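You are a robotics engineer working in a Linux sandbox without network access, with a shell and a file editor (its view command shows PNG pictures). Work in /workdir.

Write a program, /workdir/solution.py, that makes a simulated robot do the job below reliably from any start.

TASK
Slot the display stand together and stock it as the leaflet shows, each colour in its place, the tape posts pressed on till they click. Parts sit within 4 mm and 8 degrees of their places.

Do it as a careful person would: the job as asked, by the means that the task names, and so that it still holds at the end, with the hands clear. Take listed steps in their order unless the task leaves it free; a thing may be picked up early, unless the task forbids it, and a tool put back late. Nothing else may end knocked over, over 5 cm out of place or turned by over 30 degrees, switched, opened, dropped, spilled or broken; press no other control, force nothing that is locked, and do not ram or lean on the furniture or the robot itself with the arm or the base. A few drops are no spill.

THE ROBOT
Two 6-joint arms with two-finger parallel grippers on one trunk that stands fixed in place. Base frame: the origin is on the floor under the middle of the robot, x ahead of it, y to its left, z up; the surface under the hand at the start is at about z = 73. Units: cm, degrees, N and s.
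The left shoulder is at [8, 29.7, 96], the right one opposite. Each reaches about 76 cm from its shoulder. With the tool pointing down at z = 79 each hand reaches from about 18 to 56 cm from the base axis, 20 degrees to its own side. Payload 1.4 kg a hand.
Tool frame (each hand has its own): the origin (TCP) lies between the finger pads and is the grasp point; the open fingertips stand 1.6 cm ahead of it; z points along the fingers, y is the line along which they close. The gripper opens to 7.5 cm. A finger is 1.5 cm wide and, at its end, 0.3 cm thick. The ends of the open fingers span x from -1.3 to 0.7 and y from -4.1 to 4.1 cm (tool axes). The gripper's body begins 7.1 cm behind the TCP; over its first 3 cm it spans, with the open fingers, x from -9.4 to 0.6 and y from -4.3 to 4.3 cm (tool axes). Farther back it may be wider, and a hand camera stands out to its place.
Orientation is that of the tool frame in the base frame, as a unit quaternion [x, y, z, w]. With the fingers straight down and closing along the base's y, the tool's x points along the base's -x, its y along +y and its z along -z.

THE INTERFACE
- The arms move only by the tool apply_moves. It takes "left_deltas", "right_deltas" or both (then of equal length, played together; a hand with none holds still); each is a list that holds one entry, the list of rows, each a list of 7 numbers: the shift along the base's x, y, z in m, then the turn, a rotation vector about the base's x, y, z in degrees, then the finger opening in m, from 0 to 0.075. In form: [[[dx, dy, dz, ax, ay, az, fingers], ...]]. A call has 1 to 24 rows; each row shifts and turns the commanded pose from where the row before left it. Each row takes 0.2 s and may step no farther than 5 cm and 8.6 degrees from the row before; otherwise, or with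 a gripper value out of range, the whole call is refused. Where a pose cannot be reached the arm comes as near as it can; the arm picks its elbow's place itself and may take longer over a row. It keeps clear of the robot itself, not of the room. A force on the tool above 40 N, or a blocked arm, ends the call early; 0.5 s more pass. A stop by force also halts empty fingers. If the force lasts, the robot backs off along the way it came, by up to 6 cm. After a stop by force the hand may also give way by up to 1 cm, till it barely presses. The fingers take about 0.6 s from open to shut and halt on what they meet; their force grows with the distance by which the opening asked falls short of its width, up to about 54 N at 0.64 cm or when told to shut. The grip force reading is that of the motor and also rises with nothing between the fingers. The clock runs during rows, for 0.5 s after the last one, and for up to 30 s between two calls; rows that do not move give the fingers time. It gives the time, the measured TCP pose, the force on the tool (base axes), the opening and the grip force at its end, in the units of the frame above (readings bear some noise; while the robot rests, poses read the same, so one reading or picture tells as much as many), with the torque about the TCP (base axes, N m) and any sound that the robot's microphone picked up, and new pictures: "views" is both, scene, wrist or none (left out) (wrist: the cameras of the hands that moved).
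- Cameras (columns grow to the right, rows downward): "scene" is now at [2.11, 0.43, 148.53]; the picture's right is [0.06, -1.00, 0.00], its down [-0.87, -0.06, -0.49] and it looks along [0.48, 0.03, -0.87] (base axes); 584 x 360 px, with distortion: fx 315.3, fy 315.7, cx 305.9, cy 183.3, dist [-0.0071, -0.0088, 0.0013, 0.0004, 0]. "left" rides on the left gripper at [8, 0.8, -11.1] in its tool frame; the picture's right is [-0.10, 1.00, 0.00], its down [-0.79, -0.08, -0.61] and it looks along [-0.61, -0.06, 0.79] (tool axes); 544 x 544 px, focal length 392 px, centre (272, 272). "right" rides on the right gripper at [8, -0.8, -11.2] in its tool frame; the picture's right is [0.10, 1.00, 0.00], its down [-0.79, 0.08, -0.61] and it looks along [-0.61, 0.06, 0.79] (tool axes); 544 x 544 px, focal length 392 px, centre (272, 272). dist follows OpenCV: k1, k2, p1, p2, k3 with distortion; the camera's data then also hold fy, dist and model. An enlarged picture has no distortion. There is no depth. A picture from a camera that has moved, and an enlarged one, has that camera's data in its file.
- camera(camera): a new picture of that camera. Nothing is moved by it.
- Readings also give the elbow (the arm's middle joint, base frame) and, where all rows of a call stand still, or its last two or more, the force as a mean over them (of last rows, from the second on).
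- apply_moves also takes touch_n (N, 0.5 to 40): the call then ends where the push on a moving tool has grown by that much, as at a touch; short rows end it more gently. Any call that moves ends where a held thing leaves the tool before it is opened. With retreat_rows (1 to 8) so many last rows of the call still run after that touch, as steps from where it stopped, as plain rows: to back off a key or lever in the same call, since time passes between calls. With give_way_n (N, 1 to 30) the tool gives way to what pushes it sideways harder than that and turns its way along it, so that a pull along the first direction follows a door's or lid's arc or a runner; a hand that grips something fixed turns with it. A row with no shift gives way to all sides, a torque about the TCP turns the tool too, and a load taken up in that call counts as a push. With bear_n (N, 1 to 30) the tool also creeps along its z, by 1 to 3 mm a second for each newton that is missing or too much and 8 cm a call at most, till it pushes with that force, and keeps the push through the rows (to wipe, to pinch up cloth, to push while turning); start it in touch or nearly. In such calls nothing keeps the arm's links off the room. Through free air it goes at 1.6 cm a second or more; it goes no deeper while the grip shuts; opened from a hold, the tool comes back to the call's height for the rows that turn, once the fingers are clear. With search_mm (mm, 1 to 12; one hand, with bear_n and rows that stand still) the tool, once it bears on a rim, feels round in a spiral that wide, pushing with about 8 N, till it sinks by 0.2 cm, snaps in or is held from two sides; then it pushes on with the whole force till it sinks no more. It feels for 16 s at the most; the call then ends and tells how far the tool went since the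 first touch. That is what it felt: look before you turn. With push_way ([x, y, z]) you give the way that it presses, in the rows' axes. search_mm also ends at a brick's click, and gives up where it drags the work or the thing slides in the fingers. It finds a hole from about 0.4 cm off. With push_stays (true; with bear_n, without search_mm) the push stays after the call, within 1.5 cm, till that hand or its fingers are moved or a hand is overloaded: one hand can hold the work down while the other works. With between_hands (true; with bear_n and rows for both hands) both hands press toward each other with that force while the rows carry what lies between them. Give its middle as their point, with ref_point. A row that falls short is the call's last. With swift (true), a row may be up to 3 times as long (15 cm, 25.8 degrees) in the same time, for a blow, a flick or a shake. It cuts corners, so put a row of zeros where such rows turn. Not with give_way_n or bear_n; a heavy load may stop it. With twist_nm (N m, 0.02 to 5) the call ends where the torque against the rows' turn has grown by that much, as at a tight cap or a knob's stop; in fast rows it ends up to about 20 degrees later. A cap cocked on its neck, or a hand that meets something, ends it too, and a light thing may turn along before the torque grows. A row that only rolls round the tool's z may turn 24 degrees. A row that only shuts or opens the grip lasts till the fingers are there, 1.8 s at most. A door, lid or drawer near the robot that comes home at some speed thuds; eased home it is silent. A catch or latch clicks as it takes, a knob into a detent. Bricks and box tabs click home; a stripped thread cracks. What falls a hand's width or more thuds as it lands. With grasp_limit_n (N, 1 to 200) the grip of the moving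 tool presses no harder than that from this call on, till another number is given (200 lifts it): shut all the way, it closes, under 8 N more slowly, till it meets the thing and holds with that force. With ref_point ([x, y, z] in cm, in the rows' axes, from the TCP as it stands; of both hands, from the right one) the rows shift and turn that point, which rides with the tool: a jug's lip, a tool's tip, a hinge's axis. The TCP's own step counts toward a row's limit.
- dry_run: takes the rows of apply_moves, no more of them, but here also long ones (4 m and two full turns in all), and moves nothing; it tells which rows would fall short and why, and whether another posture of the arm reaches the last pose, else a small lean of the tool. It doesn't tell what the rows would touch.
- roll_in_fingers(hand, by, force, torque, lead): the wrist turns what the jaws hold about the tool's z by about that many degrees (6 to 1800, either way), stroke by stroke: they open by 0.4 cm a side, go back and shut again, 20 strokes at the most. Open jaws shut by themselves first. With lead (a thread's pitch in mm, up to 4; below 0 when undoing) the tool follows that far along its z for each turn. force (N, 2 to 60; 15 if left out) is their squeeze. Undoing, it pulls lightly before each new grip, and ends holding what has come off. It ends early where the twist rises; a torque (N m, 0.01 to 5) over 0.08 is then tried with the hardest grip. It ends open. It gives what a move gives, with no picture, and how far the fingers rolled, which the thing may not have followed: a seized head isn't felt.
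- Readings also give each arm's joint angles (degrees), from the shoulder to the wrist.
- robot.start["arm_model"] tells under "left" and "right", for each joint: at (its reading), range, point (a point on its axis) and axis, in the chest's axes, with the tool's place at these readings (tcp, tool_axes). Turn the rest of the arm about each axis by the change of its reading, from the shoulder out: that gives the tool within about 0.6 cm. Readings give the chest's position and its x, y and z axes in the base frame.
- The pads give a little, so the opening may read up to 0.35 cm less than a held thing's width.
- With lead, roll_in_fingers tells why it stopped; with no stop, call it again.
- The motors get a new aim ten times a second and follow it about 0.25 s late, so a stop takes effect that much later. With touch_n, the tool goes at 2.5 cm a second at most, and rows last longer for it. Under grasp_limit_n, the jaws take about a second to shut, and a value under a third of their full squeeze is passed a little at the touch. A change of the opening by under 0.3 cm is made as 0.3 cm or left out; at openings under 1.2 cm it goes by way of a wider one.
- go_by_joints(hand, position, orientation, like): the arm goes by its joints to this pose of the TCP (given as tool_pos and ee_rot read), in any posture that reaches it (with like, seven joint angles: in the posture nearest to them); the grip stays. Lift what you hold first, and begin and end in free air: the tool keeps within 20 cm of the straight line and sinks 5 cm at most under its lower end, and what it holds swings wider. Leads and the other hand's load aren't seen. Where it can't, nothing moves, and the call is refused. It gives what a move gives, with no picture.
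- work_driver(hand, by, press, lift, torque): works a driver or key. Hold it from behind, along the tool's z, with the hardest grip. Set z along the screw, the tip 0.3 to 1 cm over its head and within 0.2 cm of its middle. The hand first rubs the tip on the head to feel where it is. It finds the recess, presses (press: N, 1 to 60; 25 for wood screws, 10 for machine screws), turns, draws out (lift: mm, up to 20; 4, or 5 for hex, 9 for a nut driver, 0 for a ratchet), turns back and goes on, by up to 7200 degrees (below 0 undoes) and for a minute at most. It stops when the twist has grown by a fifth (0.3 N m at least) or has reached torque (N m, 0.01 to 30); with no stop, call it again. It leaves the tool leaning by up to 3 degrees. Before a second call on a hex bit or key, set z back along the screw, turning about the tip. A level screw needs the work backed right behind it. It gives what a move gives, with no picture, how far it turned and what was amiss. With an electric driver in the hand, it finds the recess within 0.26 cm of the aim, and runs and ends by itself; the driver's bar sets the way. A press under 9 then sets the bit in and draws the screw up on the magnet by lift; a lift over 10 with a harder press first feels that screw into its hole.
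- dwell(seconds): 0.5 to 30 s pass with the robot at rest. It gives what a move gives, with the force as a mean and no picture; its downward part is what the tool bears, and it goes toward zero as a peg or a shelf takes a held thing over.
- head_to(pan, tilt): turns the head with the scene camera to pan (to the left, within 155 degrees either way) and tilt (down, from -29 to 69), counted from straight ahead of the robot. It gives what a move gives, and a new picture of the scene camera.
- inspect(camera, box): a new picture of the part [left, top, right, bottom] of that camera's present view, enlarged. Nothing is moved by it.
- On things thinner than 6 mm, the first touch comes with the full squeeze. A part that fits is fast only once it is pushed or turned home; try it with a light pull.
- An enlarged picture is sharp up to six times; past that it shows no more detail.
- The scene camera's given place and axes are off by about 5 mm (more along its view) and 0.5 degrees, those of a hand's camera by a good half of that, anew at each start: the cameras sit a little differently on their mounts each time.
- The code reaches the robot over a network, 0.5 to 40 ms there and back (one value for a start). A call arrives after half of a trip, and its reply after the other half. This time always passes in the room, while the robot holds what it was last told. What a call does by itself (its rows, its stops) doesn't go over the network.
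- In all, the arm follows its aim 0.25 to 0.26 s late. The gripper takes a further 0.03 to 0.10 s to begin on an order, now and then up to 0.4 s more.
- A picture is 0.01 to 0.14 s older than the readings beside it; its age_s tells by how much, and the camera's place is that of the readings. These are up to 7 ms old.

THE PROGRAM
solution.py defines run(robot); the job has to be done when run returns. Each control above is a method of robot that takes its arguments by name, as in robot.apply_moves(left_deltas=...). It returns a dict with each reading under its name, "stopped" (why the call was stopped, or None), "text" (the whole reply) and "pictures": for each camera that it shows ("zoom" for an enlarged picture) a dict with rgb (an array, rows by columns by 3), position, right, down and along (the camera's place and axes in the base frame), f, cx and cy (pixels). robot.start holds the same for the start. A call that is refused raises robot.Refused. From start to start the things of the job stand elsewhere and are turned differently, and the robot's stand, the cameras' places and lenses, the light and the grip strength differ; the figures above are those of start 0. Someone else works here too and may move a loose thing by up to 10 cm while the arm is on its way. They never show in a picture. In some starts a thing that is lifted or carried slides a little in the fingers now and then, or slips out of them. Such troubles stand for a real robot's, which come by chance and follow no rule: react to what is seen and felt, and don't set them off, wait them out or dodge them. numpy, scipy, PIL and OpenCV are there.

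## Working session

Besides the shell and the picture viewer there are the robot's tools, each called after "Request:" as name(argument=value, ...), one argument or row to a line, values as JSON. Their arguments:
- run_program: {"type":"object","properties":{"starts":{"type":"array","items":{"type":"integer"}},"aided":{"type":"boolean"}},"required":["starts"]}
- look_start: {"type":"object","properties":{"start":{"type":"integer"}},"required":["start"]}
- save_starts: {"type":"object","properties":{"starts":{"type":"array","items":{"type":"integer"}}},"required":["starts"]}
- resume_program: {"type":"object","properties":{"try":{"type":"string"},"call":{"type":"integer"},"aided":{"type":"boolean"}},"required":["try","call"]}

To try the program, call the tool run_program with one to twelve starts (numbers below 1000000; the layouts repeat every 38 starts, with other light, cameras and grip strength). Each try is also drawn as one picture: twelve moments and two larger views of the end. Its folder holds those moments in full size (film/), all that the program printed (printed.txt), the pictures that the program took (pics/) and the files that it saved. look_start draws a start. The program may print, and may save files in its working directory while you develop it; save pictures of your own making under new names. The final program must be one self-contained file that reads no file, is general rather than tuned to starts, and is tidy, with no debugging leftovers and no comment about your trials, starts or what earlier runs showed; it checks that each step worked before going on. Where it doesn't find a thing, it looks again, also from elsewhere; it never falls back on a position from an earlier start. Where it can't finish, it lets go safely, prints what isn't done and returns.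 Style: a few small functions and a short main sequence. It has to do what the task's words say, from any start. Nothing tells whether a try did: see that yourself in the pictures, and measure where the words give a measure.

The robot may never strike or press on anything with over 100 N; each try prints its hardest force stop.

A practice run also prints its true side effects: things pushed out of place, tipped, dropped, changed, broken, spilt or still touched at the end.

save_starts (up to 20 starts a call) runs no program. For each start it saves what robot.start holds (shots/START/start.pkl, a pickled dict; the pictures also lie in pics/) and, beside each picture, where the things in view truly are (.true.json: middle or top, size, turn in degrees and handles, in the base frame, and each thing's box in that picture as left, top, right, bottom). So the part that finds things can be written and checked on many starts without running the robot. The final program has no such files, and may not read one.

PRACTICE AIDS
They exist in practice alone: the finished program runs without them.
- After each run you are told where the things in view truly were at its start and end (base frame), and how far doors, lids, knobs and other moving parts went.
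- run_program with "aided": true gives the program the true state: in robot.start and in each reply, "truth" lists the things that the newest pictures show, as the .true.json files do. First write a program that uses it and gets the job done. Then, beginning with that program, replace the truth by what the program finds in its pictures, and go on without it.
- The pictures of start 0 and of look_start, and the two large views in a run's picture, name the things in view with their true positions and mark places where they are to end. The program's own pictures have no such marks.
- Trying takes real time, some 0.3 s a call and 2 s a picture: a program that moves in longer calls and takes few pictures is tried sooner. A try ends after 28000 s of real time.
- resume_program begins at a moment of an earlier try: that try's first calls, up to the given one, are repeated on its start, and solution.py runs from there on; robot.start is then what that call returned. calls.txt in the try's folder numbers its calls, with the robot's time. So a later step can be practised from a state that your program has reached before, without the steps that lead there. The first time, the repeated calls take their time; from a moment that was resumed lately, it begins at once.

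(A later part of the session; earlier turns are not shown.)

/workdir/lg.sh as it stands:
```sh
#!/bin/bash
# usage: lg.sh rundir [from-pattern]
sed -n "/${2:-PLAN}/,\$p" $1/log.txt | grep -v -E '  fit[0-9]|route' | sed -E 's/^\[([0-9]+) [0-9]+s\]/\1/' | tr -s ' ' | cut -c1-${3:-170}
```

Request:
run_program(
  starts=[19,22],
)

```text
start 19: the program crashed; ended at 516 s after 344 calls; force stops 0; side effects: fs shelf2 is still touched; picture: runs/026_start19/film.png
truly, at the start (base frame, cm): stand base middle [46.5, -0.5, 73.9], turned -90.0 degrees; stepped side middle [47.9, 29.7, 83.5], turned -85.0 degrees; stepped side middle [48.3, 24.7, 83.5], turned -85.0 degrees; header sign middle [48.2, 19.7, 76.4], turned 5.0 degrees; stand shelf middle [46.2, -26.0, 73.5], turned 0.0 degrees; stand shelf middle [46.2, -34.0, 73.5], turned 0.0 degrees; stand shelf middle [46.2, -18.0, 74.0], turned 0.0 degrees; washi tape roll middle [24.2, -23.8, 73.7], turned -100.0 degrees; flower stamp middle [32.2, 3.6, 74.2], turned -119.0 degrees; washi tape roll middle [28.7, -33.7, 73.7], turned -59.0 degrees; flower stamp middle [25.1, 2.8, 74.2], turned 69.0 degrees; washi tape roll middle [31.8, -2.7, 73.7], turned 168.0 degrees; flower stamp middle [30.0, 18.6, 74.2], turned 79.0 degrees; glitter jar middle [28.3, -11.3, 74.9], turned 34.0 degrees; glitter jar middle [34.4, 30.5, 74.9], turned 14.0 degrees; glitter jar middle [24.2, 9.6, 74.9], turned 33.0 degrees
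truly, at the end (base frame, cm): stand base middle [47.7, -1.8, 73.9], turned -87.0 degrees; stepped side middle [47.7, 7.7, 83.5], turned -87.0 degrees; stepped side middle [48.7, -11.3, 83.5], turned -87.0 degrees; header sign middle [48.2, 19.7, 76.4], turned 5.0 degrees; stand shelf middle [41.7, -2.1, 78.0], turned 93.0 degrees; stand shelf middle [47.0, -1.8, 81.5], turned 93.0 degrees; stand shelf middle [51.1, -0.9, 87.5], turned 90.0 degrees; washi tape roll middle [24.2, -23.8, 73.7], turned -100.0 degrees; flower stamp middle [32.2, 3.6, 74.2], turned -119.0 degrees; washi tape roll middle [28.7, -33.7, 73.7], turned -59.0 degrees; flower stamp middle [25.1, 2.8, 74.2], turned 69.0 degrees; washi tape roll middle [31.8, -2.7, 73.7], turned 168.0 degrees; flower stamp middle [30.0, 18.6, 74.2], turned 79.0 degrees; glitter jar middle [28.3, -11.3, 74.9], turned 34.0 degrees; glitter jar middle [34.4, 30.5, 74.9], turned 14.0 degrees; glitter jar middle [24.2, 9.6, 74.9], turned 33.0 degrees
Traceback (most recent call last):
  File "solution.py", line 10, in run
    fit_in(b,a);let_go(b,a);part.seated=True
    ~~~~~~^^^^^
  File "hooks", line 35, in g
  File "/workdir/src/k_fit_in.py", line 123, in fit_in
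    joining.gauge()
    ~~~~~~~~~~~~~^^
  File "hooks", line 51, in g
  File "/workdir/src/k_fit_in.py", line 66, in gauge
    fit = Fit(views, [host.body()], *give(host), bench.bodies([host]) + arm.load())
  File "hooks", line 30, in __init__
ValueError: need at least one array to concatenate

start 22: the program crashed; ended at 318 s after 247 calls; force stops 0; side effects: fs side1 is still touched; picture: runs/026_start22/film.png
truly, at the start (base frame, cm): stand base middle [46.5, 4.5, 73.9], turned -90.0 degrees; stepped side middle [55.7, 32.4, 83.5], turned -96.0 degrees; stepped side middle [55.2, 27.4, 83.5], turned -96.0 degrees; header sign middle [54.2, 22.5, 76.4], turned -6.0 degrees; stand shelf middle [46.2, -21.0, 73.5], turned 0.0 degrees; stand shelf middle [46.0, -28.7, 73.5], turned -4.0 degrees; stand shelf middle [44.9, -13.0, 74.0], turned 2.0 degrees; washi tape roll middle [29.4, -18.5, 73.7], turned 8.0 degrees; flower stamp middle [28.7, 5.8, 74.2], turned -146.0 degrees; washi tape roll middle [25.7, -33.5, 73.7], turned -145.0 degrees; flower stamp middle [25.9, 32.2, 74.2], turned 21.0 degrees; washi tape roll middle [23.4, -8.3, 73.7], turned 138.0 degrees; flower stamp middle [27.9, 24.8, 74.2], turned 130.0 degrees; glitter jar middle [32.3, 18.3, 74.9], turned -28.0 degrees; glitter jar middle [35.2, 23.4, 74.9], turned 103.0 degrees; glitter jar middle [30.5, -1.7, 74.9], turned -176.0 degrees
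truly, at the end (base frame, cm): stand base middle [47.4, 4.4, 73.9], turned -87.0 degrees; stepped side middle [55.7, 32.4, 83.5], turned -96.0 degrees; stepped side middle [48.5, -5.2, 83.6], turned -87.0 degrees; header sign middle [54.2, 22.5, 76.4], turned -6.0 degrees; stand shelf middle [46.2, -21.0, 73.5], turned 0.0 degrees; stand shelf middle [46.0, -28.7, 73.5], turned -4.0 degrees; stand shelf middle [44.9, -13.0, 74.0], turned 2.0 degrees; washi tape roll middle [29.4, -18.5, 73.7], turned 8.0 degrees; flower stamp middle [28.7, 5.8, 74.2], turned -146.0 degrees; washi tape roll middle [25.7, -33.5, 73.7], turned -145.0 degrees; flower stamp middle [25.9, 32.2, 74.2], turned 21.0 degrees; washi tape roll middle [23.4, -8.3, 73.7], turned 138.0 degrees; flower stamp middle [27.9, 24.8, 74.2], turned 130.0 degrees; glitter jar middle [32.3, 18.3, 74.9], turned -28.0 degrees; glitter jar middle [30.5, -1.7, 74.9], turned -176.0 degrees; glitter jar middle [26.5, 12.5, 74.9], turned 144.0 degrees
Traceback (most recent call last):
  File "solution.py", line 10, in run
    fit_in(b,a);let_go(b,a);part.seated=True
    ~~~~~~^^^^^
  File "hooks", line 35, in g
  File "/workdir/src/k_fit_in.py", line 128, in fit_in
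    raise Trouble(f"the {part.name} won't go in")
<run_path>.Trouble: the right side won't go in
```

```bash
cd /workdir && ./lg.sh runs/026_start19; ./lg.sh runs/026_start22
```

```text
31 PLAN right side left 0.2741431634792496 40.00000000000001
31 > pick right side
38 width 0.54
38 > fit_in left
46 < gauge 2 [[0.22, -0.08, 2.77], [0.22, -0.04, 2.59]] rot [-0.45 -0.76 -0.16] 
53 < sink 2 [[0.06, -0.01, 1.14], [0.08, 0.01, 1.81]]
55 < gauge 2 [[0.18, -0.08, 1.33], [0.2, -0.08, 1.9]] rot [ 0.12 2.4 -0. ] 
62 < slide 7 [[-0.56, 0.73, 0.91], [-0.54, 0.75, 1.77]]
63 < sink 1 [[-0.36, 0.33, 0.99], [-0.33, 0.38, 1.79]]
65 < gauge 2 [[0.07, 0.36, 1.29], [0.07, 0.46, 1.25]] rot [ 1.33 -0.22 -0.43] 
72 < slide 7 [[-0.21, -1.02, 1.36], [-0.2, -0.6, 1.32]]
74 < sink 2 [[-0.21, -0.24, 0.42], [-0.19, -0.06, 1.14]]
76 < gauge 2 [[-0.43, -0.04, 0.3], [-0.4, 0.01, 1.25]] rot [ 0.02 3.97 -0.22] 
77 < sink 1 [[-0.2, -0.08, 0.52], [-0.2, -0.04, 0.75]]
79 < gauge 2 [[-0.41, -0.02, 0.32], [-0.38, 0.07, 1.23]] rot [ 0.5 3.84 -0.42] 
83 < slide 4 [[0.66, -0.05, 0.34], [0.67, -0.17, 0.89]]
85 < sink 2 [[1.06, -0.21, 0.18], [1.07, -0.43, -0.19]]
87 < gauge 2 [[0.08, -0.05, 0.19], [0.08, 0.01, 0.02]] rot [-1.22 -0.69 -0.26] 
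87 > let_go left
90 PLAN left side left 0.39567936354274014 29.999999999999993
90 > pick left side
100 width 0.54
100 > fit_in left
108 < gauge 2 [[-0.33, 0.52, 2.75], [-0.33, 0.81, 2.79]] rot [ 0.56 0.15 -1.22] 
112 < sink 2 [[-0.46, 0.13, 0.19], [-0.42, 0.13, 1.14]]
114 < gauge 2 [[-0.43, -0.0, 0.26], [-0.39, 0.06, 1.28]] rot [-0.45 4.31 -0.25] 
115 < sink 1 [[-0.08, -0.12, 0.47], [-0.08, -0.08, 0.7]]
117 < gauge 2 [[-0.44, -0.01, 0.15], [-0.39, 0.06, 1.29]] rot [-0.44 4.78 -0.27] 
121 < slide 4 [[0.61, 0.07, 0.21], [0.63, 0.02, 0.92]]
123 < sink 2 [[0.87, -0.22, 0.02], [0.87, -0.15, -0.18]]
125 < gauge 2 [[0.09, -0.08, -0.07], [0.09, -0.04, 0.04]] rot [-2.46 0.49 -0.15] 
125 > let_go left
128 PLAN white shelf right 0.5013782626170067 10.000000000000012
128 > pick white shelf
138 width 4.9
138 > fit_in right
146 < gauge 2 [[-0.1, 0.17, 2.39], [0.18, 0.07, 2.27]] rot [-0.38 -0.03 -1.18] right side[-0.02 -1.22] left side[ 0.11 -1.13]
153 < sink 2 [[-0.04, 0.0, 0.61], [-0.15, -0.09, 0.52]]
155 < gauge 2 [[0.29, -0.41, 1.97], [0.22, -0.53, 2.12]] rot [ 0.51 0.03 -0.13] right side[-0.02 -1.22] left side[ 0.19 -0.58]
162 < slide 7 [[-0.34, 3.02, 0.84], [-1.27, 2.77, 2.85]]
163 < sink 1 [[0.15, 1.95, 0.89], [-0.5, 1.77, 2.22]]
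165 < gauge 2 [[0.21, 2.11, 1.41], [0.18, 1.92, 2.95]] rot [ 4.72 0.17 -0.23] right side[-0.02 -1.22] left side[ 0.19 -0.58]
168 < gauge 2 [[0.19, 0.8, 2.07], [0.29, 0.66, 2.75]] rot [ 2.12 -1.09 -0.65] right side[-0.02 -1.22] left side[ 0.19 -0.58]
174 < sink 1 [[0.42, 0.88, 1.85], [0.23, 0.75, 2.47]]
176 < gauge 2 [[0.08, 1.06, 1.95], [0.15, 0.92, 2.6]] rot [ 2.02 -1.81 -0.58] right side[-0.02 -1.22] left side[ 0.19 -0.58]
183 < slide 7 [[-0.02, 0.7, 2.03], [0.1, 0.57, 2.47]]
184 < sink 1 [[0.08, 1.03, 1.93], [0.14, 0.9, 2.55]]
186 < gauge 2 [[0.14, 0.78, 2.19], [0.19, 0.64, 2.73]] rot [ 1.66 -1.85 -0.48] right side[-0.02 -1.22] left side[ 0.19 -0.58]
193 < slide 7 [[0.07, 0.45, 2.29], [0.15, 0.32, 2.65]]
194 < sink 1 [[0.13, 0.79, 2.18], [0.18, 0.65, 2.76]]
196 < gauge 2 [[0.14, 0.41, 2.39], [0.19, 0.28, 2.91]] rot [ 1.61 -2.33 -0.5 ] right side[-0.02 -1.22] left side[ 0.19 -0.58]
203 < slide 7 [[0.04, 0.07, 2.52], [0.07, -0.06, 2.87]]
204 < sink 1 [[0.14, 0.52, 2.42], [0.16, 0.38, 2.91]]
206 < gauge 2 [[0.14, 0.27, 2.47], [0.17, 0.13, 3.0]] rot [ 1.65 -2.59 -0.45] right side[-0.02 -1.22] left side[ 0.19 -0.58]
213 < slide 7 [[0.03, -0.12, 2.6], [-0.07, -0.25, 2.88]]
214 < sink 1 [[0.19, 0.35, 2.62], [0.1, 0.23, 2.92]]
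216 < gauge 2 [[0.17, 0.52, 2.31], [0.23, 0.36, 2.9]] rot [ 1.82 -2.56 -0.47] right side[-0.02 -1.22] left side[ 0.22 -0.41]
223 < slide 7 [[0.11, 0.04, 2.49], [0.13, -0.1, 2.75]]
224 < sink 1 [[0.23, 0.52, 2.46], [0.24, 0.37, 2.79]]
226 < gauge 2 [[0.24, 0.57, 2.29], [0.27, 0.42, 2.84]] rot [ 1.68 -3.44 -0.45] right side[-0.02 -1.22] left side[ 0.21 -0.45]
233 < slide 7 [[0.16, 0.08, 2.51], [0.2, -0.06, 2.66]]
236 < gauge 2 [[-0.9, 2.35, 0.34], [-2.39, 2.07, 1.64]] rot [3.77 7.04 4.51] right side[-0.02 -1.22] left side[0.3 0.09]
242 < sink 1 [[-0.21, -0.12, 0.98], [-0.31, -0.31, 0.83]]
244 < gauge 2 [[-0.1, -0.2, 0.97], [-0.16, -0.41, 1.31]] rot [ 1.12 -0.03 -0.11] right side[-0.02 -1.22] left side[0.35 0.58]
251 < slide 7 [[-0.17, 0.53, 0.87], [-0.31, 0.31, 1.51]]
252 < sink 1 [[-0.07, 0.26, 1.04], [-0.24, 0.05, 1.22]]
254 < gauge 2 [[-1.05, 0.35, 1.52], [-0.37, 0.32, 1.38]] rot [-0.14 0.89 -2.45] right side[-0.02 -1.22] left side[-0.03 -2.48]
261 < slide 7 [[-0.34, -0.45, 1.73], [0.06, -0.47, 1.13]]
262 < sink 1 [[-0.47, -0.32, 1.64], [-0.24, -0.33, 1.1]]
264 < gauge 2 [[-0.05, 0.01, 0.97], [0.01, 0.21, 1.0]] rot [ 0.24 -0.28 -0.41] right side[-0.02 -1.22] left side[0.05 2.32]
265 < slide 1 [[-0.09, -0.2, 0.66], [-0.03, 0.0, 0.5]]
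266 < sink 1 [[-0.1, -0.05, 0.57], [-0.07, 0.16, 0.46]]
268 < gauge 2 [[-0.08, 0.03, 0.21], [0.14, 0.16, 0.9]] rot [ 2.15 -0.3 -0.65] right side[-0.01 -0.52] left side[0.07 2.48]
272 < slide 4 [[-0.28, -0.74, 0.16], [-0.27, -0.59, 0.2]]
273 < sink 1 [[-0.24, -0.16, 0.07], [-0.34, -0.0, -0.0]]
275 < gauge 2 [[-0.08, -0.06, 0.07], [-0.1, -0.02, 0.01]] rot [0.12 0.24 0.13] right side[-0.03 -0.45] left side[-0. -0.06]
275 > let_go right
278 PLAN pink shelf right 0.4494215821563939 14.999999999999996
278 > pick pink shelf
293 width 4.93
293 > fit_in right
301 < gauge 2 [[-1.28, 1.82, 2.46], [-0.51, 1.74, 2.52]] rot [ 0.07 -0.23 -2.46] right side[-0.08 -0.18] left side[-0. -0.06]
307 < sink 1 [[0.16, 0.18, 0.73], [0.09, 0.12, 0.84]]
309 < gauge 2 [[0.25, 0.16, 0.9], [0.18, 0.12, 1.06]] rot [ 0.54 -0.39 -0.02] right side[-0.1 -0.44] left side[-0. -0.06]
313 < slide 4 [[-0.29, -0.56, 0.26], [-0.28, -0.61, -0.18]]
314 < sink 1 [[-0.14, -0.18, 0.08], [-0.26, -0.23, -0.17]]
316 < gauge 2 [[-0.08, -0.07, -0.03], [0.01, 0.23, 0.02]] rot [ 0.51 0.52 -0.25] right side[0.02 1.34] left side[-0.09 2.8 ]
316 > let_go right
319 PLAN yellow shelf right -0.08735890502109246 35.0
319 > pick yellow shelf
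336 width 4.9
336 > fit_in right
34 PLAN right side left 0.3267814843774932 29.999999999999993
34 > pick right side
43 width 0.55
43 > fit_in left
50 < gauge 2 [[-0.17, 0.53, 2.32], [-0.17, 0.52, 2.32]] rot [ 0.72 -0. 0.02] 
57 < sink 2 [[-0.49, 0.1, 0.1], [-0.46, 0.13, 1.05]]
59 < gauge 2 [[-0.47, 0.03, 0.33], [-0.44, 0.04, 1.19]] rot [-0.04 3.6 -0.06] 
60 < sink 1 [[-0.21, -0.07, 0.54], [-0.21, -0.06, 0.74]]
62 < gauge 2 [[-0.45, 0.0, 0.35], [-0.42, 0.04, 1.19]] rot [-0.45 3.52 -0.15] 
67 < slide 5 [[0.74, 0.32, 0.46], [0.75, 0.1, 0.9]]
69 < sink 2 [[0.71, -0.04, 0.26], [0.71, -0.23, -0.05]]
71 < gauge 2 [[0.18, -0.0, 0.4], [0.18, 0.05, 0.01]] rot [ 0.27 -1.63 -0.22] 
78 < slide 7 [[-0.3, -0.06, 0.21], [-0.3, 0.08, -0.02]]
79 < sink 1 [[0.24, 0.18, 0.35], [0.25, 0.2, -0.01]]
81 < gauge 2 [[0.12, 0.0, 0.47], [0.13, 0.06, 0.01]] rot [ 0.12 -1.94 -0.24] 
88 < slide 7 [[-0.45, -0.29, 0.37], [-0.44, -0.09, -0.03]]
89 < sink 1 [[0.13, 0.03, 0.46], [0.13, 0.08, 0.11]]
91 < gauge 2 [[0.09, -0.04, 0.48], [0.09, 0.06, 0.19]] rot [ 0.5 -1.19 -0.39] 
98 < slide 7 [[0.21, 0.52, 0.46], [0.22, 0.5, -0.22]]
99 < sink 1 [[0.26, 0.08, 0.52], [0.27, 0.08, 0.01]]
101 < gauge 2 [[0.15, 0.03, 0.27], [0.15, 0.07, 0.2]] rot [ 0.57 -0.31 -0.19] 
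108 < slide 7 [[-0.29, -0.63, 0.33], [-0.28, -0.4, 0.03]]
109 < sink 1 [[0.14, -0.08, 0.35], [0.14, -0.01, -0.0]]
111 < gauge 2 [[0.07, -0.02, 0.24], [0.07, 0.01, -0.0]] rot [ 1.26 -1.03 -0.1 ] 
118 < slide 7 [[0.25, 0.61, 0.27], [0.26, 0.52, -0.23]]
121 < gauge 2 [[-0.4, -0.31, 2.02], [-0.39, -0.2, 2.44]] rot [-0.5 1.79 -0.46] 
127 < sink 2 [[-0.24, 0.04, -0.23], [-0.22, 0.07, 0.5]]
129 < gauge 2 [[0.04, 0.01, 0.24], [0.05, -0.01, 0.76]] rot [-0.51 2.19 0.1 ] 
131 < sink 2 [[0.05, -0.02, 0.1], [0.05, -0.03, 0.13]]
133 < gauge 2 [[0.1, -0.09, 0.25], [0.1, -0.05, 0.02]] rot [ 0.01 -0.96 -0.16] 
140 < slide 7 [[0.11, 0.47, 0.13], [0.11, 0.45, -0.22]]
141 < sink 1 [[0.16, 0.02, 0.26], [0.17, 0.02, -0.04]]
143 < gauge 2 [[0.11, -0.07, 0.28], [0.11, 0.0, 0.15]] rot [-0.42 -0.56 -0.33] 
150 < slide 7 [[0.04, 0.33, 0.21], [0.04, 0.39, -0.1]]
151 < sink 1 [[0.18, -0.08, 0.31], [0.19, -0.0, -0.01]]
153 < gauge 2 [[0.12, -0.03, 0.23], [0.12, -0.01, 0.03]] rot [-0.39 -0.84 -0.09] 
160 < slide 7 [[-0.08, 0.17, 0.15], [-0.07, 0.23, -0.26]]
161 < sink 1 [[0.15, -0.07, 0.3], [0.15, -0.04, 0.0]]
163 < gauge 2 [[0.09, -0.03, 0.23], [0.09, -0.02, 0.19]] rot [-0.35 -0.16 -0.05] 
170 < slide 7 [[0.12, 0.49, 0.15], [0.12, 0.43, -0.17]]
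171 < sink 1 [[0.2, -0.0, 0.26], [0.21, -0.01, -0.07]]
173 < gauge 2 [[0.11, -0.04, 0.22], [0.11, -0.01, 0.02]] rot [-0.4 -0.85 -0.12] 
180 < slide 7 [[0.01, 0.33, 0.12], [0.02, 0.34, -0.27]]
181 < sink 1 [[0.17, -0.09, 0.28], [0.17, -0.07, 0.0]]
183 < gauge 2 [[0.09, -0.06, 0.25], [0.09, -0.03, 0.18]] rot [-0.4 -0.28 -0.12] 
190 < slide 7 [[0.16, 0.5, 0.2], [0.16, 0.45, -0.15]]
193 < gauge 2 [[-0.33, 0.02, 2.24], [-0.33, 0.04, 2.62]] rot [ 0.2 1.62 -0.11] 
197 < sink 2 [[-0.64, 0.01, -0.02], [-0.61, 0.12, 0.88]]
199 < gauge 2 [[-0.49, -0.04, 0.36], [-0.46, 0.01, 1.26]] rot [ 0.51 3.77 -0.26] 
200 < sink 1 [[-0.22, -0.19, 0.57], [-0.22, -0.12, 0.72]]
202 < gauge 2 [[-0.44, -0.07, 0.35], [-0.4, -0.08, 1.29]] rot [-1.08 3.94 0.1 ] 
207 < slide 5 [[0.72, 0.24, 0.42], [0.73, 0.11, 0.76]]
209 < sink 2 [[0.76, -0.11, 0.23], [0.76, -0.27, -0.11]]
211 < gauge 2 [[0.17, -0.25, 0.71], [0.18, -0.09, 0.06]] rot [-1.45 -2.76 -0.73] 
218 < slide 7 [[0.42, 0.52, 0.63], [0.45, 0.5, -0.39]]
219 < sink 1 [[0.45, 0.03, 0.78], [0.46, 0.05, 0.26]]
221 < gauge 2 [[0.15, -0.02, 0.58], [0.15, -0.06, 0.5]] rot [ 0.37 -0.35 0.16] 
223 < slide 2 [[0.14, -0.0, 0.53], [0.15, 0.01, 0.04]]
224 < sink 1 [[0.19, -0.03, 0.52], [0.2, -0.04, -0.01]]
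226 < gauge 2 [[0.12, -0.0, 0.48], [0.13, -0.08, 0.02]] rot [ 1.46 -1.95 0.36] 
233 < slide 7 [[-0.31, -0.37, 0.45], [-0.29, -0.25, -0.31]]
234 < sink 1 [[0.17, -0.05, 0.58], [0.18, -0.04, -0.04]]
236 < gauge 2 [[0.03, -0.04, 0.52], [0.04, -0.03, 0.28]] rot [ 0.43 -1.04 -0.03] 
243 < slide 7 [[0.41, 0.58, 0.61], [0.47, 0.29, -0.65]]
244 < sink 1 [[0.38, 0.06, 0.74], [0.41, -0.09, -0.02]]
246 < gauge 2 [[0.03, -0.12, 0.33], [0.03, -0.1, 0.55]] rot [-0.73 0.94 -0.1 ] 
247 < slide 1 [[0.13, 0.01, 0.31], [0.13, 0.02, 0.16]]
247 ! fit_in Trouble the right side won't go in
```

```bash
cd /workdir; ls; wc -l src/*.py; cat solution.py; cat hooks.py
```

```text
KEEP
__pycache__
build.py
dev.py
hooks.py
kin.py
kin0.py
lg.sh
mont.py
o1.txt
old_arm_test.py
pics
plot.py
runs
shots
solution.py
src
start0
summ.py
t1.py
t10.py
t11.py
t12.py
t13.py
t14.py
t15.py
t16.py
t17.py
t18.py
t19.py
t2.py
t20.py
t3.py
t4.py
t5.py
t6.py
t7.py
t8.py
t9.py
util.py
   60 src/a_geom.py
  222 src/c_fit.py
   55 src/d_kin.py
  100 src/d_parts.py
   74 src/e_survey.py
  209 src/f_arm.py
  103 src/g_room.py
  135 src/h_bench.py
  113 src/i_plan.py
   62 src/j_pick.py
  128 src/k_fit_in.py
 1261 total
exec(compile(open('/workdir/hooks.py').read(),'hooks','exec'))
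def run(robot):
    b=Bench(Spy(robot));log('survey',b.survey())
    for a in b.arms: log('cal',b.calibrate(a),a.offsets,a.mount[:3,3])
    for part in b.kit[1:6]:
        S=b.base.T@part.seat
        plan=Plan(b.arms,part,part.T,S,b.room(),Room(b.bodies([part])+[(part.shape,S)],b.clutter));a=plan.arm
        log('PLAN',part.name,a.name,plan.worth,np.degrees(np.arccos(-plan.grasp[2,2])))
        pick(b,part,plan);log('width',a.width)
        fit_in(b,a);let_go(b,a);part.seated=True
# development hooks: log + overlay pictures (never part of the final program)
exec(compile(open('/workdir/dev.py').read(),'dev','exec'))
import os,traceback
os.makedirs('fit',exist_ok=True)
TEXT=open('text.txt','w');LOGF=open('log.txt','w');NFIT=[0];T0=time.time();CALLS=[0];SAVE=[True];LAST={}
def log(*a): print(f'[{CALLS[0]} {time.time()-T0:.0f}s]',*a,file=LOGF,flush=True)
class Spy:
    def __init__(s,r): s.r=r;s.start=r.start;s.Refused=r.Refused
    def __getattr__(s,n):
        def f(**k):
            CALLS[0]+=1;r=getattr(s.r,n)(**k);LAST['r']=r
            print(CALLS[0],n,{a:(np.array(b).round(4).tolist() if 'deltas' in a else b) for a,b in k.items()},'\n',r['text'],file=TEXT,flush=True)
            if r.get('truth'): LAST['truth']=r['truth']
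            if r.get('stopped'): log('STOP',n,r['stopped'])
            for l in r['text'].split('\n'):
                if any(w in l for w in('sound','heard','click','thud')): log('SOUND',l)
            return r
        return f
_Fit=Fit
class Fit(_Fit):
    def __init__(s,views,bodies,pivot,doubt,others=()):
        _Fit.__init__(s,views,bodies,pivot,doubt,others);who=sys._getframe(1).f_code.co_name
        if who=='find': return
        NFIT[0]+=1
        mv=gap(pose(pivot),s.motion@pose(pivot))
        log(f'  fit{NFIT[0]} {who} m={s.match:.2f} n={s.count} move',mv,'sd',np.sqrt(np.diag(s.spread)))
        if SAVE[0]:
            ims=[draw(v,[(a,s.motion@T) for a,T in bodies],others) for v in views]
            if len(ims)>2: ims=sorted(ims,key=lambda i:-(i==(0,255,255)).all(2).sum())[:2]
            Image.fromarray(np.hstack(ims)).save(f'fit/{NFIT[0]:03d}.jpg',quality=88)
def traced(owner,name,show=lambda *a,**k:''):
    f=getattr(owner,name) if not isinstance(owner,dict) else owner[name]
    def g(*a,**k):
        log('>',name,*[getattr(x,'name','') for x in a if hasattr(x,'name')])
        try: r=f(*a,**k)
        except Trouble as e: log('!',name,'Trouble',e);raise
        t=show(r,*a,**k)
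        if t!='': log('<',name,t)
        return r
    if isinstance(owner,dict): owner[name]=g
    else: setattr(owner,name,g)
traced(Arm,'find_fingertips',lambda r,a:(r,a.mount[:3,3]))
_route=route
def route(arm,goal,room):
    t=time.time();w,s=_route(arm,goal,room);log('  route',arm.name,[chain(arm.side,q)[0][:3,3].round(0).tolist() for q in w],f'short {s:.1f} {time.time()-t:.1f}s');return w,s
def showg(r,j):
    P=j.arm.hand()@j.arm.hold;return f"{r.round(2).tolist()} rot {gap(j.bench.base.T@j.part.seat,P)[3:]} "+' '.join(f"{h.name}{gap(j.bench.base.T@h.seat,h.T)[[1,3]]}" for h in set(j.hosts) if h.kind!='base')
def quiet(owner,name,show):
    f=getattr(owner,name)
    def g(*a,**k):
        n=CALLS[0];r=f(*a,**k);log('<',name,CALLS[0]-n,show(r,*a,**k));return r
    setattr(owner,name,g)
quiet(Joining,'gauge',showg)
quiet(Joining,'slide',lambda r,j,*a:(j.places()-j.targets()).round(2).tolist())
quiet(Joining,'sink',lambda r,j,*a,**k:(j.places()-j.targets()).round(2).tolist())
for n in('pick','fit_in','let_go'): traced(globals(),n)
KEEP=[]
_lah=look_at_held
def look_at_held(bench,arm,views,scale=1.0):
    r=_lah(bench,arm,views,scale)
    if os.path.exists('/workdir/KEEP'):
        pickle.dump(([{k:(x.clip(0,255).astype(np.uint8) if k=='rgb' else x) for k,x in v.__dict__.items() if k!='smooth'} for v in views],arm.held.name,arm.hand()@arm.hold,{p.name:p.T for p in bench.placed()}),open(f'fit/{NFIT[0]:03d}.pkl','wb'))
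    return r
```

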